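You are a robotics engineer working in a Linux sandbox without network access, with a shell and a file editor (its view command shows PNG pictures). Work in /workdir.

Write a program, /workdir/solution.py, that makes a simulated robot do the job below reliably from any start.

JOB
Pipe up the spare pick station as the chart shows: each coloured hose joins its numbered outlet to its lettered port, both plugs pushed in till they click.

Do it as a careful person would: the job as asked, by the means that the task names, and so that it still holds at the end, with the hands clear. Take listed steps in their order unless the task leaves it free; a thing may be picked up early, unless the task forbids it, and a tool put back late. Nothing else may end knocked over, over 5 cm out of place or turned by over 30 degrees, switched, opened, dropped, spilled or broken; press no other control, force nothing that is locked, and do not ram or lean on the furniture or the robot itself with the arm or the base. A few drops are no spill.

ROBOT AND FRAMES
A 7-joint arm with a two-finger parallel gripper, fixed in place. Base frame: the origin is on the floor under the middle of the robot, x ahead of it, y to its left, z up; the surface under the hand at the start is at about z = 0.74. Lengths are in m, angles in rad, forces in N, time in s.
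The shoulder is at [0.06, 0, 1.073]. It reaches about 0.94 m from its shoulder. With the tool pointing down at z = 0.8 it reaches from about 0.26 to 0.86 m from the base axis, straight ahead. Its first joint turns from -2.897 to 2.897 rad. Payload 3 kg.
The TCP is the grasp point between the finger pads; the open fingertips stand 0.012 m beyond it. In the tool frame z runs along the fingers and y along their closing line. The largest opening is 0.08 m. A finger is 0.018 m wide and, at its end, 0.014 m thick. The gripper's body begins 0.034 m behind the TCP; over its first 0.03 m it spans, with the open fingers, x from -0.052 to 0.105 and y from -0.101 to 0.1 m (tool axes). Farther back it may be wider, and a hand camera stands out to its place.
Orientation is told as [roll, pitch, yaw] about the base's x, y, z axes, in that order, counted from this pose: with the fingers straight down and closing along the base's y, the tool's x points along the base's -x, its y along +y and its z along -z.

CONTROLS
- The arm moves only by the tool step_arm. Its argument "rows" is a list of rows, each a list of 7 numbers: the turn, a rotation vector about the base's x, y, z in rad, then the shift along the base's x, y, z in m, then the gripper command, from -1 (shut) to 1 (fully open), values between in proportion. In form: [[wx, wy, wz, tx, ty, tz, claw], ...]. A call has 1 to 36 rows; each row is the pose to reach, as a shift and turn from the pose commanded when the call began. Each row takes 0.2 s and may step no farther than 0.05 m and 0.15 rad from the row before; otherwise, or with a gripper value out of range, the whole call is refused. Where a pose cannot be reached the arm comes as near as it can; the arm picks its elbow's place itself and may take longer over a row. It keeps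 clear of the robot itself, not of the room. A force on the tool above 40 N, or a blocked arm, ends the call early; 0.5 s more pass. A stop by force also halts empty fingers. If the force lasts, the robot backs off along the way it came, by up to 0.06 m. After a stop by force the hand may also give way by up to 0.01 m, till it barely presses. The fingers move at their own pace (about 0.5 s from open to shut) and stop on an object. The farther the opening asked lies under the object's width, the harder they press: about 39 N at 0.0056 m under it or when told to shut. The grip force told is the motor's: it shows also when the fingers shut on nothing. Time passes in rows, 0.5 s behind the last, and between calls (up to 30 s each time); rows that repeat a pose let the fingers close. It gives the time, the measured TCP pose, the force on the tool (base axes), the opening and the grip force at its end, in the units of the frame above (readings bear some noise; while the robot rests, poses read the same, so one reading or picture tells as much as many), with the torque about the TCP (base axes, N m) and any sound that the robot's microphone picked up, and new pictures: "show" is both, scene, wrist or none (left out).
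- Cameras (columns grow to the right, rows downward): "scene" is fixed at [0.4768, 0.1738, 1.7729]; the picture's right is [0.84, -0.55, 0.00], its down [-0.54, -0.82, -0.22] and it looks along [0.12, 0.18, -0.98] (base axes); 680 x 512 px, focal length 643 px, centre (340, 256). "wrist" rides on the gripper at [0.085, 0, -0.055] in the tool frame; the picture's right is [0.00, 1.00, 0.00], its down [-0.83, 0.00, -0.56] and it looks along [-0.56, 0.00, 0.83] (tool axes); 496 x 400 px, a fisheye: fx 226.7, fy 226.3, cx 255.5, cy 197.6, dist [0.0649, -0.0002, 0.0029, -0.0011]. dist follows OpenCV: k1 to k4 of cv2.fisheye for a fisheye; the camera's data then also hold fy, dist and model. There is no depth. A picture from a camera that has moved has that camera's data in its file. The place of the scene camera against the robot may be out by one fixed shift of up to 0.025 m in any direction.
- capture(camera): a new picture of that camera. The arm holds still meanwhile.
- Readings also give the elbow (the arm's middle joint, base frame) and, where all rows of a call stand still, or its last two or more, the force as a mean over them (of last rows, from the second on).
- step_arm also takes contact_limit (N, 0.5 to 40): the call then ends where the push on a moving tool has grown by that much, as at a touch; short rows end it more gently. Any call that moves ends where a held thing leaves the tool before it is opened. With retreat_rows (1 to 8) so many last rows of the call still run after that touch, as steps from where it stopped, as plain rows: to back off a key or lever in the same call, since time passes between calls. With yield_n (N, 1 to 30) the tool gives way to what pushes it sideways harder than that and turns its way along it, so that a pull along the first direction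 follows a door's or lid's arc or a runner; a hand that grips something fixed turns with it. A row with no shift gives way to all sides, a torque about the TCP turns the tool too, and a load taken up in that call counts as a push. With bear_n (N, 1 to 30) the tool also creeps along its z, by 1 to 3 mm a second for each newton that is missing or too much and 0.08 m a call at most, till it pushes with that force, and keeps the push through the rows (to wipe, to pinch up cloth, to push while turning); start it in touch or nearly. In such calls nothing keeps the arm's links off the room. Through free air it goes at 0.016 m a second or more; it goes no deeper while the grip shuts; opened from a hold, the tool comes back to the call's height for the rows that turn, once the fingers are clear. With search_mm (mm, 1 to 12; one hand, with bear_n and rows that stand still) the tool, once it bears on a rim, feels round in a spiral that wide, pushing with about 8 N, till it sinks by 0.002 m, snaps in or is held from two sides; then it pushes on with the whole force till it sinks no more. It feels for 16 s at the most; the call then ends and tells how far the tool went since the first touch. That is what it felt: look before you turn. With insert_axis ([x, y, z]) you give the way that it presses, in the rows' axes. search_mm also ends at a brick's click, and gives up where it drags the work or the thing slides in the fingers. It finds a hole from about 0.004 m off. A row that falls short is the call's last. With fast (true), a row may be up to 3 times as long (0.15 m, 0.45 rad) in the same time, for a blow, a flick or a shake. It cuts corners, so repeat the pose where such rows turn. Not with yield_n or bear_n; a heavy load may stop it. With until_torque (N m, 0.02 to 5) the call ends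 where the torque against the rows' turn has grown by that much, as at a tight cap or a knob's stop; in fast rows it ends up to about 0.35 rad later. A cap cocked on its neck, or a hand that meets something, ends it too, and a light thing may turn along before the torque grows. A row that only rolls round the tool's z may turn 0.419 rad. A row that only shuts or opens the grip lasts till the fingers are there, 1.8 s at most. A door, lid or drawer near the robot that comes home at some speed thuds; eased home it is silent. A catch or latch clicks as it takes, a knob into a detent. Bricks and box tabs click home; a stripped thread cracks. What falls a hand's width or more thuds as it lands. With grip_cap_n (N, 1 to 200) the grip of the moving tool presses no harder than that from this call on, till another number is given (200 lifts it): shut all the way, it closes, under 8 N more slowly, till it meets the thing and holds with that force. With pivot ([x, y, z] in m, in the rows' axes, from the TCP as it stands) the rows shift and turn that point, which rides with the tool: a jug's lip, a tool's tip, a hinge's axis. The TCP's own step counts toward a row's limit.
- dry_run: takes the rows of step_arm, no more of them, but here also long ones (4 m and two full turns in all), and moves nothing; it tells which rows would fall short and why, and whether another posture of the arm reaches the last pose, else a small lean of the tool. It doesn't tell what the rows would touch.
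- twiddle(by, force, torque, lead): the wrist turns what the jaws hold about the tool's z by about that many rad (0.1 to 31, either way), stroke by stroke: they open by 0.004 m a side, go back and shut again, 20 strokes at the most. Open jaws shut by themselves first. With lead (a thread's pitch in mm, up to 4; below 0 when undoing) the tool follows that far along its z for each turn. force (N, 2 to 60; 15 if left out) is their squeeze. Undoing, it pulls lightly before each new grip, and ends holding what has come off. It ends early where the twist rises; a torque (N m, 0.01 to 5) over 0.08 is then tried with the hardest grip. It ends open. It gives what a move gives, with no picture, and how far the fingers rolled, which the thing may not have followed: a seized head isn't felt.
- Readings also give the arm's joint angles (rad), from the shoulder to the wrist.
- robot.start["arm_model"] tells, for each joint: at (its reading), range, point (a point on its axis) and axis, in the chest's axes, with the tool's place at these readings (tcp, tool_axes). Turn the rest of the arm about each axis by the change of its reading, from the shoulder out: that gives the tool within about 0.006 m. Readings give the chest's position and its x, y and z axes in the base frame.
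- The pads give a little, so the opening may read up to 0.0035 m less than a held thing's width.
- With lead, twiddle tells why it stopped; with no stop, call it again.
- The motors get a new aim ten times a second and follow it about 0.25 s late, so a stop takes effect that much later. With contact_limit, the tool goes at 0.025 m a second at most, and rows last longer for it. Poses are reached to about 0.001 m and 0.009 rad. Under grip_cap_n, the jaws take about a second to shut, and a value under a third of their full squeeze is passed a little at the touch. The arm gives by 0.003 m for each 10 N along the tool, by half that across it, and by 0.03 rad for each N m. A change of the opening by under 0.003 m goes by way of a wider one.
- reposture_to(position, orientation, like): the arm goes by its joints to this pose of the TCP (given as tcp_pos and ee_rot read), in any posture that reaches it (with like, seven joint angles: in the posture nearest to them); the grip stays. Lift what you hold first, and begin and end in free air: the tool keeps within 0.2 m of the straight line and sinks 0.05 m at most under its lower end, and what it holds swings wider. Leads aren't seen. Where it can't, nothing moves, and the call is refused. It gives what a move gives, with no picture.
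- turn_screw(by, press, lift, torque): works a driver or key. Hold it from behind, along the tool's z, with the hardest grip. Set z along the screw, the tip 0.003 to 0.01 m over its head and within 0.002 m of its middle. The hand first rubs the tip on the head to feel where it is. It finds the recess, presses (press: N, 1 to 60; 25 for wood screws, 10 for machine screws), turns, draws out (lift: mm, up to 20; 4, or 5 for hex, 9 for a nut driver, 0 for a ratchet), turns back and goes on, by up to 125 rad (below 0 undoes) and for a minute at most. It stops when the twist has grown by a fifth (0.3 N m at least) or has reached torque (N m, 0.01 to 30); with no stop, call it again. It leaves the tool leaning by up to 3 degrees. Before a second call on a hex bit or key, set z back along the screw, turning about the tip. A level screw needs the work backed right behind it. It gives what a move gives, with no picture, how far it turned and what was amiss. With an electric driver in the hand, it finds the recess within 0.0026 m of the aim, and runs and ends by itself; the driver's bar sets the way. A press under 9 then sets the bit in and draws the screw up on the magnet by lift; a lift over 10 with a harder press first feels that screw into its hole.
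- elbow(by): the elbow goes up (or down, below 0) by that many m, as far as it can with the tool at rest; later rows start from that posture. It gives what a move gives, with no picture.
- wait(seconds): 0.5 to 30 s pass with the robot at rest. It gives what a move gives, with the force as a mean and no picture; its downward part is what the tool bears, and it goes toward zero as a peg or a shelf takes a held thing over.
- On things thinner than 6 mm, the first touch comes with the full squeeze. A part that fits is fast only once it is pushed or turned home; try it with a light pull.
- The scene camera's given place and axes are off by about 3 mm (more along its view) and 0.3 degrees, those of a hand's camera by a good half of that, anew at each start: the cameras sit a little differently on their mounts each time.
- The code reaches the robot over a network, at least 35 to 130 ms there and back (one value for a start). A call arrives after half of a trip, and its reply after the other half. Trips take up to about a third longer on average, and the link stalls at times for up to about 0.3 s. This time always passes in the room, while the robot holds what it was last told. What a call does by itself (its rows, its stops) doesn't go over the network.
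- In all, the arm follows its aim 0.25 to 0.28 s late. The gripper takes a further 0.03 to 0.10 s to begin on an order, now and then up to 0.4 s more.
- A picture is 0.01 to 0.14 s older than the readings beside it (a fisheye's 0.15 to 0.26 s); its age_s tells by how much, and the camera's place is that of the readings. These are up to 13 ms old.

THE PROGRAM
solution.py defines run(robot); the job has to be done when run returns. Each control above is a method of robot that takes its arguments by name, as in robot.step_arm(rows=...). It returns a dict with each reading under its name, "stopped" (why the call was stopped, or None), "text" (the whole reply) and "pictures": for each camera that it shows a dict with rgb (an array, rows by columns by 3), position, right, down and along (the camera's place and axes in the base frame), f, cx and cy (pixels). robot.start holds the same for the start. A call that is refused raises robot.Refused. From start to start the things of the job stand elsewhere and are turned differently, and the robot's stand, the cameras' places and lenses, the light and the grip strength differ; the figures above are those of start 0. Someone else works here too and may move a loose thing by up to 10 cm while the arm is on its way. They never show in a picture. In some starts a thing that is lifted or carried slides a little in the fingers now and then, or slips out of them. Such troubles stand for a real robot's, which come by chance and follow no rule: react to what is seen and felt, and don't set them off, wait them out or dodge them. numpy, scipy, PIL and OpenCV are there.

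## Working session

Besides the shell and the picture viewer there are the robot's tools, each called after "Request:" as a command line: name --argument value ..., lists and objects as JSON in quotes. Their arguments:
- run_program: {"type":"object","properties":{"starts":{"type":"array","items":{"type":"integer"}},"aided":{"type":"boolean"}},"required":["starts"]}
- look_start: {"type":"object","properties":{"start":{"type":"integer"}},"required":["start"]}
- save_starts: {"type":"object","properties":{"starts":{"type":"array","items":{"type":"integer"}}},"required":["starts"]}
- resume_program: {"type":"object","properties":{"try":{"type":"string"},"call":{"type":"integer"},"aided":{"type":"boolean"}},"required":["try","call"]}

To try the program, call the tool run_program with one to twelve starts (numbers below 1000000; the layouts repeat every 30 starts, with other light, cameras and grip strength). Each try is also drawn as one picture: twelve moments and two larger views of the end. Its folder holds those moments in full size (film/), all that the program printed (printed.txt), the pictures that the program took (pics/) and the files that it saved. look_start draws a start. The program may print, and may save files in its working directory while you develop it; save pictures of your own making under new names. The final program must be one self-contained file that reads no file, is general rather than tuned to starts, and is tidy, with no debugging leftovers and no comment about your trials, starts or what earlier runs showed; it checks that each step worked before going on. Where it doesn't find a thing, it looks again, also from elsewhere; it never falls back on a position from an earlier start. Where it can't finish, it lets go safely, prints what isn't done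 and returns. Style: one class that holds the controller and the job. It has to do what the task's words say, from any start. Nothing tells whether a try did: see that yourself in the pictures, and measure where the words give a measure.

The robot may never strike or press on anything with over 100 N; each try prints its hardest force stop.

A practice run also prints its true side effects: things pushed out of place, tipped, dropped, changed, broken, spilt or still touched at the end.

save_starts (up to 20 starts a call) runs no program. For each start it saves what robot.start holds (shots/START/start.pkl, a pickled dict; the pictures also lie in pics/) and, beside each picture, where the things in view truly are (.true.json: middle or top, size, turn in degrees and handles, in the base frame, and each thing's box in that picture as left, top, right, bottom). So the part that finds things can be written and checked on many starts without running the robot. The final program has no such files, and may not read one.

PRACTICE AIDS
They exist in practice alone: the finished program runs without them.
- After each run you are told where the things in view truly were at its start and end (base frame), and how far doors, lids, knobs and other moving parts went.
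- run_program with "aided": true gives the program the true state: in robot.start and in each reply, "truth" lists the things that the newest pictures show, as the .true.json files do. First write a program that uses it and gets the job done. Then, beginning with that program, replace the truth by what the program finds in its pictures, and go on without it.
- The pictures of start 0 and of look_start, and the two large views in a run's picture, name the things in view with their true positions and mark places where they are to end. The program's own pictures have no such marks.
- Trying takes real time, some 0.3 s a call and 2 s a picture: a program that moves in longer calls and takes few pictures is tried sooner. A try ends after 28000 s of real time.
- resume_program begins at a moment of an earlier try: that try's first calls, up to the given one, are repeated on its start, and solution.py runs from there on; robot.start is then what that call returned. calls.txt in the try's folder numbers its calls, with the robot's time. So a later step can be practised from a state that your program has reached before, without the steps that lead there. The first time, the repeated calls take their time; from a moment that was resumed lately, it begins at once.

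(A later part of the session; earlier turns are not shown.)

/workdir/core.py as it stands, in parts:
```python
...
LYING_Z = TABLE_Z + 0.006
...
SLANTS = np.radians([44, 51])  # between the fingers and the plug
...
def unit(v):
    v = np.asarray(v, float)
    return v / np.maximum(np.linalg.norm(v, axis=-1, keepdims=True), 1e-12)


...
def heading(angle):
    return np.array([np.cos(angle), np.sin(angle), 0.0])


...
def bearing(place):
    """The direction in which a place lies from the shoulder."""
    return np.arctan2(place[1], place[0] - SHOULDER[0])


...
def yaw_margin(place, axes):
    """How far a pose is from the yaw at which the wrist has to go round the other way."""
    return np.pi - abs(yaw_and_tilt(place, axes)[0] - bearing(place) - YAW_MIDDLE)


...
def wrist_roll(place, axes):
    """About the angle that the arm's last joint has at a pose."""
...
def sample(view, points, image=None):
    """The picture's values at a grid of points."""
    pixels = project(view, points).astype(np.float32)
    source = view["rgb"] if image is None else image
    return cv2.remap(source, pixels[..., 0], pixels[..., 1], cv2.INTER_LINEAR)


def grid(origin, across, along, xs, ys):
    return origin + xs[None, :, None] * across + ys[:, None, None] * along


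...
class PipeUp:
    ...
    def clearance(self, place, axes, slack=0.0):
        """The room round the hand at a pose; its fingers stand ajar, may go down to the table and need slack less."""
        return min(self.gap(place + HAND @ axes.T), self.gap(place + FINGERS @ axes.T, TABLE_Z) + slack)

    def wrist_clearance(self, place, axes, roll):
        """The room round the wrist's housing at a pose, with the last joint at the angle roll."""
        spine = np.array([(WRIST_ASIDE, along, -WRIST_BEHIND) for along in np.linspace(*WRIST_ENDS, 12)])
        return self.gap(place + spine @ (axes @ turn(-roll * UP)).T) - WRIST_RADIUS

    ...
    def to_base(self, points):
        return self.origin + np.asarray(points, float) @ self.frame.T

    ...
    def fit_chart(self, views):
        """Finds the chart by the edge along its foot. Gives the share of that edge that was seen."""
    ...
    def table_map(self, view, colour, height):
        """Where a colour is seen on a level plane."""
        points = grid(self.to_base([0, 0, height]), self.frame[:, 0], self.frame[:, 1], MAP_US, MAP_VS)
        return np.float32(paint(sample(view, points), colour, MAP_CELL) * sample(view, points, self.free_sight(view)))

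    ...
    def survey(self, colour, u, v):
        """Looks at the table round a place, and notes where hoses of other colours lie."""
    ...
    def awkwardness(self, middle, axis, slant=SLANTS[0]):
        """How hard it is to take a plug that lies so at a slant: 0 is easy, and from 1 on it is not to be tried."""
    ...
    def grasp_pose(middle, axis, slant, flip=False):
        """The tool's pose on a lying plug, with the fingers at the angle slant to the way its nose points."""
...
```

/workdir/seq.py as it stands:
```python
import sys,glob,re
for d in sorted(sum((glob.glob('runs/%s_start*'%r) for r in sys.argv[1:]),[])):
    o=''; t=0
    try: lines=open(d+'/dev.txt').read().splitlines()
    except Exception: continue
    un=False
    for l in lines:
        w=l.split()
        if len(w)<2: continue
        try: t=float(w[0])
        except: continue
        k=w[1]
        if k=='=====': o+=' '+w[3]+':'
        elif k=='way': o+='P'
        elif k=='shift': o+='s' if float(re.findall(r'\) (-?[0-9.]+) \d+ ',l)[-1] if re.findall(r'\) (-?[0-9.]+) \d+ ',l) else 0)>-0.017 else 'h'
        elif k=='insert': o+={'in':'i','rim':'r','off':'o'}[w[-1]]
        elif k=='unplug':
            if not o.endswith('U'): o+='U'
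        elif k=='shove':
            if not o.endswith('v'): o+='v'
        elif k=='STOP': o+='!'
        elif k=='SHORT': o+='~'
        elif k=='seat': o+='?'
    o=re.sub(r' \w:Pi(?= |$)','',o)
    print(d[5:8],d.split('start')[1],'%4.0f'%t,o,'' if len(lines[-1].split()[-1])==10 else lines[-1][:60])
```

```bash
cd /workdir && awk '/===== green 3/{f=1} f{print}' runs/037_start50/dev.txt | cut -c1-220 | head -70
```

```text
 464.8 ===== green 3
 468.4 plugs green 0.2400 0.0300 (([0.216 0.018] [ 0.922 -0.387]))
 473.0 measure green | err [ 1.7  0.4 -0.5] yaw 18.7 z 0.7465 pitch 0.0 lk 0.95 | err [ 1.4  0.4 -0.3] yaw 18.6 z 0.7472 pitch -10.6 lk 0.96
 473.0 ways ()
 477.3 hose ([0.182 0.032 0.751] [0.154 0.041 0.757] [0.126 0.044 0.767] [0.105 0.039 0.787])
 477.3 shift [ 0.313 -0.104] [ 0.966 -0.259] 90.0000 (False 0) -0.0270 4 0.0101 0.3140
 497.9 plugs green 0.2400 0.0300 (([ 0.28  -0.098] [ 0.797 -0.604]))
 504.9 measure green | err [ 1.8  0.7 -0.5] yaw 44.4 z 0.7465 pitch 0.0 lk 0.94 | err [ 1.5  0.7 -0.1] yaw 44.4 z 0.7475 pitch -14.3 lk 0.96
 504.9 ways ()
 509.1 hose ([ 0.252 -0.074  0.751] [ 0.229 -0.055  0.757] [ 0.205 -0.038  0.763] [ 0.182 -0.025  0.776])
 509.1 shift [ 0.319 -0.032] [0.996 0.087] 90.0000 (False 0) -0.0270 4 0.0497 1.0911
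 528.0 plugs green 0.2400 0.0300 (([ 0.302 -0.039] [ 0.973 -0.231]))
 533.0 measure green | err [ 1.8  0.2 -0.5] yaw -48.6 z 0.7465 pitch 0.0 lk 0.94 | err [ 1.5  0.2 -0.5] yaw -46.9 z 0.7471 pitch -14.3 lk 0.95
 533.0 ways ()
 537.2 hose ([ 0.266 -0.031  0.75 ] [ 0.238 -0.023  0.758] [ 0.21  -0.015  0.765] [ 0.184 -0.01   0.778])
 537.2 shift [ 0.313 -0.104] [ 0.966 -0.259] 90.0000 (False 0) -0.0370 4 0.0506 0.3140
 558.1 plugs green 0.2400 0.0300 (([ 0.286 -0.102] [ 0.839 -0.544]))
 565.3 measure green | err [ 1.9 -0.4 -0.5] yaw 31.5 z 0.7465 pitch 0.0 lk 0.95 | err [ 1.7 -0.4  0.2] yaw 31.7 z 0.7478 pitch -15.2 lk 0.97
 565.3 ways ()
 569.5 hose ([ 0.256 -0.079  0.749] [ 0.232 -0.062  0.754] [ 0.208 -0.045  0.758] [ 0.185 -0.031  0.771])
 569.5 shift [ 0.315 -0.003] [0.974 0.225] 90.0000 (False 0) -0.0270 4 0.0467 1.2740
 592.0 plugs green 0.2400 0.0300 (([ 0.306 -0.01 ] [ 0.995 -0.099]))
 596.6 measure green | err [ 0.4 -0.2 -0.5] yaw -28.7 z 0.7465 pitch 0.0 lk 0.94 | err [-0.1 -0.2 -1. ] yaw -29.4 z 0.7467 pitch -14.7 lk 0.96
 596.6 ways ()
 600.8 hose ([ 0.268 -0.009  0.751] [ 0.239 -0.007  0.758] [ 0.21  -0.003  0.765] [ 0.184 -0.004  0.779])
 600.8 shift [ 0.318 -0.076] [ 0.993 -0.122] 90.0000 (False 0) -0.0370 4 0.0485 0.6706
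 619.9 plugs green 0.2400 0.0300 (([ 0.294 -0.078] [ 0.878 -0.478]))
 624.6 measure green | err [ 0.9 -0.2 -0.5] yaw 55.9 z 0.7465 pitch 0.0 lk 0.93 | err [ 0.7 -0.2  0. ] yaw 56.2 z 0.7477 pitch -15.0 lk 0.95
 624.6 ways ()
 628.7 hose ([ 0.262 -0.059  0.753] [ 0.236 -0.045  0.757] [ 0.21  -0.031  0.762] [ 0.185 -0.021  0.776])
 628.7 shift [0.306 0.025] [0.934 0.358] 90.0000 (False 0) -0.0270 4 0.0500 1.4241
 647.8 plugs green 0.2400 0.0300 (([0.3   0.017] [ 0.998 -0.055]))
 652.5 measure green | err [ 1.5 -0.9 -0.5] yaw -48.4 z 0.7465 pitch 0.0 lk 0.93 | err [ 1.3 -0.9 -0.2] yaw -47.5 z 0.7473 pitch -12.3 lk 0.94
 652.5 ways ()
 656.7 hose ([0.263 0.015 0.749] [0.234 0.013 0.756] [0.205 0.011 0.763] [0.18  0.007 0.778])
 656.7 shift [ 0.318 -0.076] [ 0.993 -0.122] 90.0000 (False 0) -0.0470 4 0.0480 0.6706
 680.3 gauge green -0.0004 0.4299 off 0.3 True true shift [-0.7  0.   0.1] w 0.0103 tilt 2
 681.5 unplug 0.0020 0.0114 5.7000
 682.5 unplug 0.0040 0.0112 12.6000
 683.6 unplug 0.0060 0.0093 12.5000
 684.6 unplug 0.0080 0.0075 12.4000
 685.6    HEARD pop
 685.6 unplug 0.0100 0.0005 0.0000
 689.2 lean 300 1 1
 700.8 gauge green -0.0001 0.4657 off -0.1 True true shift [ 0.1 -0.6  0.2] w 0.0101 tilt 2
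 709.7    HEARD snap
 710.9 press 3/2.3[-1  0  2] 6/3.7[-2  0  6] 8/5.3[-1  0  7] 11/6.9[-3 -2 13] 14/10.2[-2 -1 13]snap
 710.9 pull 2.7900 0.0000 None
 712.1 pull 8.7500 0.0001 None
 713.2 insert E 0.0000 0.0000 in
 718.9 ===== green 3
 725.4 plugs green 0.2400 0.0300 (([ 0.275 -0.015] [ 0.958 -0.286]))
 730.5 measure green | err [ 1.8 -0.4  0.5] yaw 0.7 z 0.7465 pitch 0.0 lk 0.96 | err [ 1.9 -0.4  0.5] yaw 0.6 z 0.7464 pitch 3.4 lk 0.96
 730.5 ways (0.4600 0.4400 1.0700 1.2700 1.6800 0.4700 1.0900 0.5600 1.2600 0.9800 1.0600 1.5400)
 730.5 way 44.0000 7.4275 0.0104 0.0428
 739.9 flat True -0.0003 [-0.76  0.95  2.71]
 740.7 gauge green -0.0001 0.5940 off -0.3 True true shift [-0.2 -0.6  1.4] w 0.0103 tilt 90
 743.7 lean 45 0 0
 749.9 gauge green -0.0006 0.3583 off 0.3 True true shift [-0.1  0.1  0.5] w 0.0103 tilt 2
 760.4    HEARD snap
 761.6 press 3/2.6[0 0 2] 6/4.1[ 2 -1  5] 8/5.6[1 0 7] 11/6.5[ 1 -1 12] 14/10.1[-1 -1 14] 18/11.6[-1 -2 15]snap
 761.6 pull 2.4700 0.0001 None
 762.9 pull 5.1500 0.0001 None
 763.9 insert 3 0.0000 0.0000 in
 768.4 ===== yellow 4
 772.1 plugs yellow 0.2400 0.0300 (([ 0.303 -0.062] [ 0.997 -0.071]))
 777.0 measure yellow | err [1.5 0.3 0.5] yaw -0.0 z 0.7465 pitch 0.0 lk 0.96 | err [ 1.   0.4 -0.9] yaw 0.1 z 0.7451 pitch -1.5 lk 0.97
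 777.0 ways (0.7400 0.5700 0.7000 0.9400 0.6300 0.5600 1.2100 0.8200 1.7400 1.0600)
 777.0 way 51.0000 -7.4275 0.0190 0.0788
 784.4 flat True 0.0001 [-1.87  1.14  4.8 ]
```

```bash
cd /workdir && grep station runs/037_start50/dev.txt runs/037_start62/dev.txt runs/037_start60/dev.txt && cat > t_aw2.py <<'EOF'
import sys,pickle,json
from core import *
import core
np.set_printoptions(precision=3,suppress=True,linewidth=200)
class R: 
    start={'tcp_pos':[0.3,0.3,1.07],'ee_rot':[0,0,0]}
def make(run):
    L=pickle.load(open(f'runs/{run}/log.pkl','rb'))
    p=PipeUp(R()); p.origin=L[-1]['origin']; p.frame=L[-1]['frame']
    vs=[{**v,'rgb':v['rgb'].astype(np.float32)} for v in L if v['tag'].startswith('overlook')][:2]
    p.fit_chart(vs); return p,L
if __name__=='__main__':
    p,L=make('037_start50')
    p.seated=dict.fromkeys('12ABDE','x')
    for uv,n in [((0.216,0.018),(0.922,-0.387)),((0.28,-0.098),(0.797,-0.604)),((0.302,-0.039),(0.973,-0.231)),((0.286,-0.102),(0.839,-0.544)),((0.306,-0.01),(0.995,-0.099)),((0.294,-0.078),(0.878,-0.478)),((0.313,-0.104),(0.966,-0.259)),((0.275,-0.015),(0.958,-0.286))]:
        m=p.to_base([*uv,LYING_Z]); a=p.frame@unit([*n,0])
        for sl in SLANTS:
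            place,axes=p.grasp_pose(m,a,sl)
            print(uv,n,'clr %.3f wrist %.3f outward %.2f yaw %.2f'%(p.clearance(place,axes),p.wrist_clearance(place,axes,wrist_roll(place,axes)),axes[:,2]@heading(bearing(place)),yaw_margin(place,axes)),'aw %.2f'%p.awkwardness(m,a,sl))
EOF
python3 t_aw2.py
```

```text
runs/037_start50/dev.txt:  40.8 station [0.511 0.186 0.001] [ 0.    -0.002 -0.001  0.    -0.002 -0.004]
runs/037_start62/dev.txt:  40.4 station [0.441 0.256 0.001] [-0.001  0.001 -0.001  0.    -0.001 -0.001]
runs/037_start60/dev.txt:  40.2 station [ 0.582  0.327 -0.   ] [-0.    -0.001 -0.001 -0.003 -0.001  0.002]
(0.216, 0.018) (0.922, -0.387) clr -0.012 wrist 0.036 outward 0.21 yaw 1.62 aw 2.29
(0.216, 0.018) (0.922, -0.387) clr -0.010 wrist 0.039 outward 0.19 yaw 1.62 aw 2.10
(0.28, -0.098) (0.797, -0.604) clr 0.010 wrist 0.036 outward 0.19 yaw 1.66 aw 0.18
(0.28, -0.098) (0.797, -0.604) clr 0.019 wrist 0.047 outward 0.17 yaw 1.65 aw 0.00
(0.302, -0.039) (0.973, -0.231) clr 0.010 wrist 0.050 outward 0.42 yaw 1.29 aw 0.18
(0.302, -0.039) (0.973, -0.231) clr 0.019 wrist 0.049 outward 0.37 yaw 1.29 aw 0.00
(0.286, -0.102) (0.839, -0.544) clr 0.010 wrist 0.050 outward 0.25 yaw 1.57 aw 0.18
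(0.286, -0.102) (0.839, -0.544) clr 0.019 wrist 0.059 outward 0.22 yaw 1.57 aw 0.00
(0.306, -0.01) (0.995, -0.099) clr 0.010 wrist 0.046 outward 0.48 yaw 1.19 aw 0.45
(0.306, -0.01) (0.995, -0.099) clr 0.019 wrist 0.041 outward 0.42 yaw 1.18 aw 0.08
(0.294, -0.078) (0.878, -0.478) clr 0.010 wrist 0.040 outward 0.28 yaw 1.52 aw 0.18
(0.294, -0.078) (0.878, -0.478) clr 0.019 wrist 0.048 outward 0.25 yaw 1.52 aw 0.00
(0.313, -0.104) (0.966, -0.259) clr 0.010 wrist 0.106 outward 0.46 yaw 1.23 aw 0.31
(0.313, -0.104) (0.966, -0.259) clr 0.019 wrist 0.111 outward 0.40 yaw 1.22 aw 0.00
(0.275, -0.015) (0.958, -0.286) clr 0.010 wrist 0.024 outward 0.35 yaw 1.40 aw 0.36
(0.275, -0.015) (0.958, -0.286) clr 0.019 wrist 0.028 outward 0.31 yaw 1.40 aw 0.09
```

```bash
cd /workdir && cat > t_aw3.py <<'EOF'
from t_aw2 import *
run=sys.argv[1]; t0=float(sys.argv[2]); colour=sys.argv[3]
p,L=make(run)
vs=[v for v in L if v['tag'].startswith('overlook') and v['t']>=t0][:2]
out=[]
for v in vs:
    v={**v,'rgb':v['rgb'].astype(np.float32)}
    p.seated=v['seated']; p.overlook=lambda u,w:v
    p.survey(colour,0.24,0.03)
    pts=grid(p.to_base([0,0,TABLE_Z+.003]),p.frame[:,0],p.frame[:,1],MAP_US,MAP_VS)
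    img=sample(v,pts).clip(0,255).astype(np.uint8)
    ov=img.copy()
    for name,c in (('yellow',(255,255,0)),('black',(255,0,255)),('green',(0,255,255))):
        m=p.table_map(v,name,TABLE_Z+.003)>(0.4 if name in TINTS else .6)
        if name!='black': ov[m]=c
    ov[p.clutter>0]=(255,0,255)
    ov[p.room_maps[1]==0]=(255,0,0)
    sl=(slice(40,330),slice(560,900))
    out.append(np.hstack([img[sl][::-1],ov[sl][::-1]]))
cv2.imwrite('v/b.png',cv2.resize(np.vstack(out),None,fx=1.5,fy=1.5)[...,::-1])
EOF
python3 t_aw3.py 037_start50 497 green
```

```text
(no output)
```

View /workdir/v/b.png

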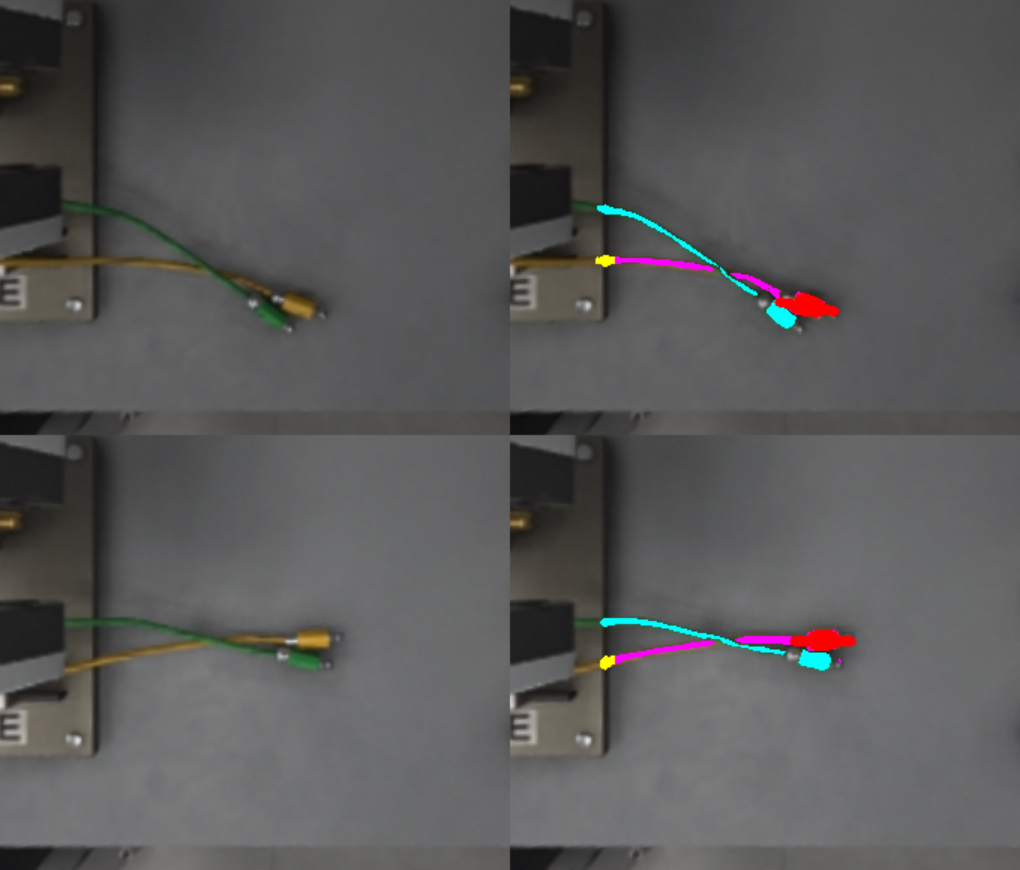

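```bash
cd /workdir && awk '/===== blue B/{f=1} /===== yellow D/{f=0} f{print}' runs/037_start42/dev.txt | cut -c1-200 | tail -9; echo; grep -h " pull " runs/03[57]_start*/dev.txt | awk '{print int($3)}' | sort -n | uniq -c | tr '\n' ';'; echo; awk '/===== green 3/{f=1} /===== yellow 4/{f=0} f{print}' runs/037_start62/dev.txt | grep -v measure | cut -c1-170 | head -24
```

```text
 296.8 flat False -0.0018 [ 0.03 -0.03  0.19]
 297.6 gauge blue -0.0014 0.7120 off 0.5 True true shift [-2.   0.4 -0.7] w 0.0103 tilt 76
 300.8 lean 315 0 0
 312.9 gauge blue -0.0009 0.6037 off 0.2 True true shift [-0.9  0.3  0.3] w 0.0103 tilt 4
 320.6    HEARD snap
 321.8 press 3/2.5[2 1 4] 6/5.2[1 0 8] 8/6.6[ 1 -2 14] 11/9.3[ 2  0 13]snap
 321.8 pull -1.0600 0.0000 None
 323.0 pull 12.2000 0.0007 None
 323.9 insert B 0.0000 0.0000 in

      1 -5;      1 -4;      1 -3;      1 -2;     10 -1;     51 0;     21 1;     77 2;     49 3;     38 4;     70 5;     40 6;     17 7;     12 8;      5 9;      7 10;      5 11;      2 12;
 522.4 ===== green 3
 526.4 plugs green 0.2400 0.0300 (([0.241 0.007] [ 0.927 -0.374]))
 532.6 ways ()
 537.6 hose ([0.207 0.021 0.749] [0.179 0.031 0.752] [0.15  0.036 0.758] [0.127 0.035 0.776])
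 537.6 shift [ 0.313 -0.104] [ 0.966 -0.259] 90.0000 (False 0) -0.0370 4 0.0120 0.2695
 559.5 plugs green 0.2400 0.0300 (([ 0.282 -0.101] [ 0.843 -0.539]))
 568.2 ways ()
 574.1 hose ([ 0.252 -0.077  0.75 ] [ 0.228 -0.06   0.753] [ 0.205 -0.042  0.76 ] [ 0.182 -0.029  0.775])
 574.1 shift [ 0.319 -0.032] [0.996 0.087] 90.0000 (False 0) -0.0270 4 0.0486 0.8122
 593.7 plugs green 0.2400 0.0300 (([ 0.295 -0.035] [ 0.96  -0.279]))
 600.2 ways ()
 605.2 hose ([ 0.258 -0.027  0.747] [ 0.229 -0.019  0.752] [ 0.202 -0.011  0.758] [ 0.176 -0.007  0.773])
 605.2 shift [ 0.318 -0.076] [ 0.993 -0.122] 90.0000 (False 0) -0.0370 4 0.0430 0.3060
 626.6 plugs green 0.2400 0.0300 (([ 0.291 -0.075] [ 0.881 -0.474]))
 632.2 ways ()
 637.2 hose ([ 0.257 -0.058  0.747] [ 0.231 -0.044  0.75 ] [ 0.207 -0.03   0.76 ] [ 0.182 -0.021  0.774])
 637.2 shift [ 0.315 -0.003] [0.974 0.225] 90.0000 (False 0) -0.0270 4 0.0421 1.0722
 662.1 plugs green 0.2400 0.0300 (([ 0.303 -0.011] [ 0.992 -0.123]))
 667.8 ways ()
 672.9 hose ([ 0.265 -0.01   0.745] [ 0.237 -0.008  0.752] [ 0.209 -0.005  0.763] [ 0.184 -0.006  0.779])
 672.9 shift [ 0.313 -0.104] [ 0.966 -0.259] 90.0000 (False 0) -0.0370 4 0.0439 0.2695
 691.7 plugs green 0.2400 0.0300 (([ 0.294 -0.099] [ 0.84  -0.542]))
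 701.0 ways (0.1800 0.4400 0.4400 0.7000 0.7000 0.9400 0.9400 0.3000 0.5600 0.5600 0.8200 0.8200 1.0600 1.0600)
 701.0 way 44.0000 0.0000 0.0104 0.0696
```

```bash
cd /workdir && awk '/===== black 5/{f=1} f{print}' runs/037_start62/dev.txt | cut -c1-190 | head -75
```

```text
 925.4 ===== black 5
 929.0 plugs black 0.2400 0.0300 ()
 939.3 plugs black -0.2400 0.0300 (([-0.279  0.192] [-0.173  0.985]) ([-0.262 -0.087] [-0.004 -1.   ]))
 951.6 measure black | err [1.2 0.7 0.8] yaw -1.4 z 0.7468 pitch 0.0 lk 1.02 | err [ 0.8  0.7 -0.4] yaw -1.3 z 0.7457 pitch -1.1 lk 1.04
 951.6 measure black | err [ 2.4 -0.7  0.8] yaw 1.3 z 0.7468 pitch 0.0 lk 0.71 | err [ 3.5 -0.8 -0.2] yaw 3.0 z 0.7455 pitch 7.4 lk 0.78
 951.6 ways (0.1800 0.9000 0.4400 0.7000 0.9400)
 951.6 way 44.0000 0.0000 0.0104 0.1072
 960.3 flat True -0.0003 [ 0.07 -0.4   3.08]
 961.1 gauge black -0.0004 0.6622 off 0.1 True true shift [-0.7 -0.1  0.9] w 0.0102 tilt 91
 965.7 lean 45 1 -18
 984.9 gauge black -0.0009 0.7785 off -0.1 True true shift [ 0.1 -0.5 -0.3] w 0.0102 tilt 13
 989.8 press 3/0.1[-3 -1 10]
 989.8 insert 5 0.0000 0.0000 rim
 993.0 press 3/0.3[-2  1  8]
 993.0 insert 5 0.0018 0.0000 rim
 996.3 press 3/0.8[0 2 6]
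 996.3 insert 5 -0.0018 0.0000 rim
1003.3 press 3/3.0[0 0 0] 6/3.8[3 3 1] 8/5.9[2 1 1] 11/9.2[3 4 3]
1003.3 insert 5 0.0036 0.0000 off
1023.9 plugs black 0.2400 0.0300 (([ 0.28  -0.007] [ 0.092 -0.996]) ([ 0.19  -0.047] [ 0.623 -0.783]))
1035.5 measure black | err [ 1.4  0.4 -0.2] yaw -20.0 z 0.7468 pitch 0.0 lk 0.99 | err [1.5 0.5 0.2] yaw -19.8 z 0.7469 pitch 4.9 lk 1.04
1035.5 measure black | err [ 2.7 -0.6 -0.2] yaw -18.3 z 0.7468 pitch 0.0 lk 0.76 | err [ 2.4 -0.7 -0.2] yaw -16.0 z 0.7471 pitch -6.5 lk 0.79
1035.5 ways (0.1800 0.4400 0.4400 0.7000 0.7000 0.9400 0.9400)
1035.5 way 44.0000 0.0000 0.0104 0.0876
1044.5 flat True 0.0001 [-1.05 -0.39  4.81]
1045.3 gauge black -0.0014 0.6765 off 0.0 True true shift [-1.8  0.  -0.9] w 0.0103 tilt 97
1048.3 lean 45 1 -18
1063.6 gauge black -0.0004 0.7791 off -0.1 True true shift [-0.   0.1 -0.4] w 0.0103 tilt 9
1068.8 press 3/0.9[-1 -1  4] 6/1.1[-1 -3 12]
1068.8 insert 5 0.0000 0.0000 rim
1072.1 press 3/0.9[-1 -3 11]
1072.1 insert 5 0.0018 0.0000 rim
1076.6 press 3/1.2[ 0 -1  4] 6/1.3[-2 -2  7]
1076.6 insert 5 -0.0018 0.0000 rim
1079.9 press 3/0.7[ 0 -3  6]
1079.9 insert 5 0.0036 0.0000 rim
1091.4    HEARD snap
1092.6 press 3/2.4[0 0 0] 6/4.2[-1  1  5] 8/5.4[-1 -2  9] 11/6.4[ 0  0 13] 14/7.7[-1 -2 20] 18/8.1[-2  0 22] 20/11.2[-1  1 21]snap
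1092.6 pull 6.9300 0.0002 None
1093.7 insert 5 -0.0036 0.0000 in
1100.4 ===== black C
1104.0 plugs black 0.2400 0.0300 (([ 0.192 -0.052] [0.912 0.41 ]))
1110.5 measure black | err [ 2.  -0.7 -5.2] yaw -59.1 z 0.7468 pitch 0.0 lk 0.57 | err [ 0.9 -0.1 -0.2] yaw -62.3 z 0.7530 pitch -30.2 lk 0.82
1110.5 measure black | err [ 2.7 -0.9 -5.2] yaw -72.1 z 0.7468 pitch 0.0 lk 0.60 | err [ 2.9  0.  -0.5] yaw -66.4 z 0.7506 pitch 21.7 lk 0.76
1110.5 ways (0.4400 0.4200 0.9500 0.5200 1.4200 0.7600 0.6700 0.6700 1.1900 1.3000 1.6700 1.9000)
1110.5 way 51.0000 -5.5455 0.0106 0.0953
1119.0 flat False 0.0020 [-0.32 -0.17  0.1 ]
1119.8 gauge black -0.0006 0.6960 off 0.1 True true shift [-1.1 -1.1  3.8] w 0.0098 tilt 72
1123.1 lean 285 0 0
1132.1 gauge black -0.0014 0.9894 off 0.2 True true shift [-1.2 -0.6  3. ] w 0.0098 tilt 13
1144.8 press 3/1.4[-2  0  4] 6/4.1[-2  1  8] 8/5.6[-2  0  9] 11/5.9[-3  0 15] 14/7.2[-3  1 21] 18/10.7[-4 -1 21] 20/13.6[-1  0 20]
1144.8 pull 1.2200 0.0009 None
1146.0 pull 2.9800 0.0027 None
1146.0 insert C 0.0000 0.0000 off
1163.3 plugs black 0.2400 0.0300 (([ 0.201 -0.014] [0.707 0.707]))
1172.4 measure black | err [ 1.7 -0.4  0.8] yaw -1.5 z 0.7468 pitch 0.0 lk 0.81 | err [ 1.3 -0.4 -0.3] yaw -1.1 z 0.7457 pitch -1.8 lk 0.82
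1172.4 measure black | err [2.2 0.6 0.8] yaw 0.2 z 0.7468 pitch 0.0 lk 0.71 | err [2.2 0.6 0.1] yaw -0.1 z 0.7462 pitch -3.1 lk 0.71
1172.4 ways ()
1172.4 shift [ 0.28  -0.015] [ 0.951 -0.309] 90.0000 (True 0) 0 4 0.0094 0.2695
1206.9 plugs black 0.2400 0.0300 (([ 0.221 -0.007] [0.661 0.75 ]))
1214.3 measure black | err [1.7 0.  0.8] yaw -1.7 z 0.7468 pitch 0.0 lk 0.91 | err [ 1.4 -0.1  0. ] yaw -1.6 z 0.7460 pitch -0.8 lk 0.91
1214.3 measure black | err [2.1 0.2 0.8] yaw 0.6 z 0.7468 pitch 0.0 lk 0.70 | err [2.  0.2 0.2] yaw 0.4 z 0.7464 pitch -3.4 lk 0.71
1214.3 ways ()
1214.3 shift [ 0.269 -0.042] [ 0.899 -0.438] 90.0000 (True 0) 0 4 0.0157 0.2695
1251.9 plugs black 0.2400 0.0300 (([ 0.222 -0.026] [0.847 0.532]))
1257.6 measure black | err [ 1.5 -0.2  0.8] yaw -1.7 z 0.7468 pitch 0.0 lk 0.90 | err [ 1.4 -0.3  0.5] yaw -1.2 z 0.7463 pitch 3.1 lk 0.92
1257.6 measure black | err [2.4 0.4 0.8] yaw 1.2 z 0.7468 pitch 0.0 lk 0.66 | err [2.1 0.4 0.7] yaw 1.7 z 0.7469 pitch -4.8 lk 0.66
1257.6 ways ()
1257.6 shift [ 0.28  -0.015] [ 0.951 -0.309] 90.0000 (True 0) 0 4 0.0185 0.2695
1294.2 plugs black 0.2400 0.0300 (([ 0.262 -0.007] [0.688 0.725]))
1303.5 measure black | err [ 1.2 -1.1 -5.2] yaw -51.8 z 0.7468 pitch 0.0 lk 0.53 | err [ 0.4  0.4 -0. ] yaw -60.3 z 0.7533 pitch -34.0 lk 0.92
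1303.5 measure black | err [ 3.   0.  -5.2] yaw -60.1 z 0.7468 pitch 0.0 lk 0.59 | err [ 2.8 -0.2  0.6] yaw -60.8 z 0.7517 pitch 21.2 lk 0.75
1303.5 ways (0.2300 0.2600 1.1300 0.5200 0.7600 0.5300 0.5600 1.4300 0.8200 1.0600)
1303.5 way 51.0000 0.0000 0.0479 0.0924
1311.6 flat False 0.0017 [-0.09  0.39  0.22]
```

```bash
cd /workdir && cat land.py | head -30; python3 land.py 037 green:3 yellow:4 black:C 2>&1 | head -60
```

```text
import pickle,glob,sys,re,numpy as np
from core import SOCKETS
np.set_printoptions(precision=3,suppress=True,linewidth=200)
pairs=[a.split(':') for a in sys.argv[2:]]
for d in sorted(glob.glob('runs/%s*'%sys.argv[1])):
  L=pickle.load(open(d+'/log.pkl','rb')); dev=open(d+'/dev.txt').read(); o=[]
  for col,first in pairs:
    if '===== %s %s'%(col,first) not in dev: continue
    part=dev[dev.index('===== %s %s'%(col,first)):]; ln=re.search(r'lean (\S+ \S+ ?\S*)',part)
    for p in L:
        if first in p['seated'] and p['cam']=='wrist':
            T=[((t['centre']-p['origin'])@p['frame'],t) for t in p['truth'] if t['name']==col+' hose plug']
            T=[x for x in T if x[0][2]<.79]
            if T:
                r=T[0][0]-SOCKETS[first]
                o.append('%s %-9s r%.2f a%4.0f y%4.0f t%2d |'%(first,ln[1].replace('0.5000','.5'),np.hypot(*r[:2]),np.degrees(np.arctan2(r[1],r[0])),(T[0][1]['yaw']+135+90)%180-90,T[0][1]['tilt'])); break
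  print(d[5:8],d.split('start')[1],L[-1]['origin'][:2].round(2),*o)
037 42 [0.4  0.22]
037 50 [0.51 0.19]
037 52 [0.44 0.19]
037 54 [0.4  0.22]
037 56 [0.51 0.33]
037 60 [0.58 0.33]
037 62 [0.44 0.26]
037 64 [0.44 0.33]
037 66 [0.51 0.26]
037 67 [0.51 0.19]
037 69 [0.44 0.19]
037 70 [0.41 0.29]
```

```bash
cd /workdir && python3 land.py 037 green:E yellow:D black:5 2>&1 | head -60; python3 land.py 035 green:E yellow:D 2>&1 | head -60
```

```text
037 42 [0.4  0.22] E 300 1 -15 r0.17 a  -1 y -46 t90 | D 285 1 2   r0.18 a  26 y -13 t87 | 5 45 1 -18  r0.18 a -42 y -16 t84 |
037 50 [0.51 0.19] E 300 1 -15 r0.13 a  33 y -42 t83 | D 285 1 2   r0.18 a  24 y -17 t90 | 5 45 1 -34  r0.15 a -65 y -10 t75 |
037 52 [0.44 0.19] E 300 1 -15 r0.17 a  17 y -15 t89 | D 285 1 2   r0.20 a  23 y  -6 t90 | 5 45 1 -22  r0.15 a -66 y -65 t65 |
037 54 [0.4  0.22] E 300 1 -15 r0.17 a  21 y -74 t84 | D 285 1 2   r0.20 a  23 y  -2 t74 | 5 45 1 -18  r0.18 a -22 y   8 t89 |
037 56 [0.51 0.33] E 300 1 -15 r0.15 a  16 y -28 t89 | D 285 1 2   r0.20 a  22 y   3 t74 | 5 45 1 -34  r0.20 a -50 y -22 t72 |
037 60 [0.58 0.33] E 300 1 -15 r0.18 a  22 y  13 t84 | D 285 1 2   r0.19 a  24 y -10 t90 | 5 20 1 -46  r0.20 a -73 y -50 t81 |
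037 62 [0.44 0.26] E 300 1 -15 r0.14 a  23 y -38 t84 | D 285 1 2   r0.20 a  19 y  -9 t90 | 5 45 1 -18  r0.15 a -42 y -87 t58 |
037 64 [0.44 0.33] E 300 1 -15 r0.18 a  37 y  14 t86 | D 285 1 2   r0.19 a  25 y  -7 t89 | 5 45 1 -18  r0.16 a -53 y  -6 t58 |
037 66 [0.51 0.26] E 300 1 -15 r0.12 a  47 y  39 t72 | D 285 1 2   r0.18 a  24 y -19 t90 | 5 45 1 -34  r0.17 a -58 y -15 t52 |
037 67 [0.51 0.19] E 300 1 -15 r0.15 a  18 y -18 t90 | D 285 1 2   r0.20 a  25 y   7 t74 | 5 45 1 -34  r0.21 a -53 y -26 t75 |
037 69 [0.44 0.19] E 300 1 -15 r0.16 a  15 y -22 t90 | D 285 1 2   r0.19 a  31 y  -2 t85 | 5 45 1 -22  r0.08 a  73 y -53 t75 |
037 70 [0.41 0.29] E 300 1 -15 r0.18 a  30 y   3 t88 | D 285 1 2   r0.19 a  15 y -22 t88 | 5 45 1 -18  r0.18 a -42 y -13 t84 |
035 33 [0.51 0.33] E 300 1 -15 r0.15 a  23 y -36 t85 | D 285 1 2   r0.19 a  22 y -14 t89 |
035 42 [0.4  0.22] E 300 1 -15 r0.15 a   5 y -48 t89 | D 285 1 2   r0.19 a  23 y -12 t90 |
035 46 [0.44 0.19] E 300 1 -15 r0.16 a  14 y -17 t90 | D 285 1 2   r0.20 a  18 y -12 t86 |
035 47 [0.44 0.19] E 300 1 -15 r0.14 a  26 y -43 t83 | D 285 1 2   r0.20 a  28 y  10 t74 |
035 48 [0.41 0.29] E 300 1 -15 r0.16 a  13 y -19 t90 | D 285 1 2   r0.19 a  22 y -12 t90 |
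035 50 [0.51 0.19] E 300 1 -15 r0.10 a  -8 y -66 t90 | D 285 1 2   r0.20 a  30 y   6 t76 |
035 51 [0.51 0.26] E 300 1 -15 r0.13 a  19 y -54 t82 | D 285 1 2   r0.20 a  18 y  -6 t74 |
035 53 [0.44 0.26] E 300 1 -15 r0.14 a  20 y -48 t83 | D 285 1 2   r0.20 a  22 y  -8 t84 |
035 55 [0.44 0.33] E 300 1 -15 r0.21 a  73 y  77 t74 | D 285 1 2   r0.20 a  21 y  -9 t86 |
035 57 [0.51 0.33] E 300 1 -15 r0.20 a  62 y  66 t75 | D 285 1 2   r0.19 a  22 y -13 t88 |
035 58 [0.48 0.29] E 300 1 -15 r0.16 a  22 y -29 t88 | D 285 1 2   r0.20 a  23 y  -9 t88 |
035 59 [0.51 0.33] E 300 1 -15 r0.17 a  30 y -21 t87 | D 285 1 2   r0.20 a  20 y -11 t88 |
```

```bash
cd /workdir && python3 land.py 037 blue:1 red:2 2>&1 | head -60; python3 seq.py 035
```

```text
037 42 [0.4  0.22] 1 45 1 -176 r0.19 a-167 y  35 t55 | 2 45 1 146  r0.20 a-178 y -12 t73 |
037 50 [0.51 0.19] 1 45 1 -172 r0.20 a-163 y  38 t56 | 2 45 1 178  r0.20 a-169 y  32 t58 |
037 52 [0.44 0.19] 1 45 1 180  r0.22 a-168 y  17 t73 | 2 45 1 178  r0.20 a-162 y  17 t75 |
037 54 [0.4  0.22] 1 45 1 -164 r0.22 a-157 y  28 t73 | 2 45 1 178  r0.19 a 179 y -17 t75 |
037 56 [0.51 0.33] 1 45 1 -164 r0.22 a-154 y  30 t73 | 2 45 1 178  r0.17 a-142 y -56 t76 |
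037 60 [0.58 0.33] 1 45 1 -164 r0.19 a-154 y  44 t54 | 2 45 1 178  r0.20 a-172 y  -2 t73 |
037 62 [0.44 0.26] 1 45 1 -172 r0.20 a-163 y  33 t56 | 2 45 1 170  r0.20 a-180 y -13 t73 |
037 64 [0.44 0.33] 1 45 1 -164 r0.22 a-150 y  37 t73 | 2 45 1 174  r0.20 a-175 y  -5 t73 |
037 66 [0.51 0.26] 1 45 1 -164 r0.20 a-156 y  44 t55 | 2 45 1 174  r0.20 a 177 y -14 t67 |
037 67 [0.51 0.19] 1 45 1 -160 r0.22 a-157 y  27 t73 | 2 45 1 178  r0.21 a-171 y  14 t57 |
037 69 [0.44 0.19] 1 45 1 180  r0.20 a-171 y  26 t56 | 2 45 1 146  r0.20 a 162 y -30 t67 |
037 70 [0.41 0.29] 1 45 1 180  r0.20 a-168 y  20 t68 | 2 45 1 174  r0.21 a-179 y  -6 t68 |
035 33  726  1:s!sPi D:sPi 3:hPi 5:Prri C:Prrrriv 
035 42  765  1:sPi A:Pi~ B:~Pi E:PrrroPi C:sPi~~  765.4    SHORT 0.1007 0.7860 [ 1.7  -1.13 -1.31  2.64  2.37
035 46  785  1:sPi D:sPi E:sPi 3:h!hPi C:sPi 
035 47  663  1:sPi 2:Prri A:Prri C:sPi 
035 48  802  1:sPrri B:hPrri 5:sPi C:Prri 
035 50 1009  1:sPi 2:~Pi A:PP!Pi 3:sPi 4:Prri C:sssssssUi C:sssPi 
035 51  755  1:sPi B:Piv E:h!Pi 3:hPi 
035 53  668  1:sPi A:Piv 3:sPi 
035 55  706  1:sPi A:Piv 4:Prri 
035 57  875  1:sPi 2:P~Pi A:shhPi D:sPi 
035 58  710  1:sPi B:hPi 3:hPi 
035 59  769  1:sPi A:Prrrriv D:sPi 3:hPi 4:P~~~Pi C:Piv 
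```

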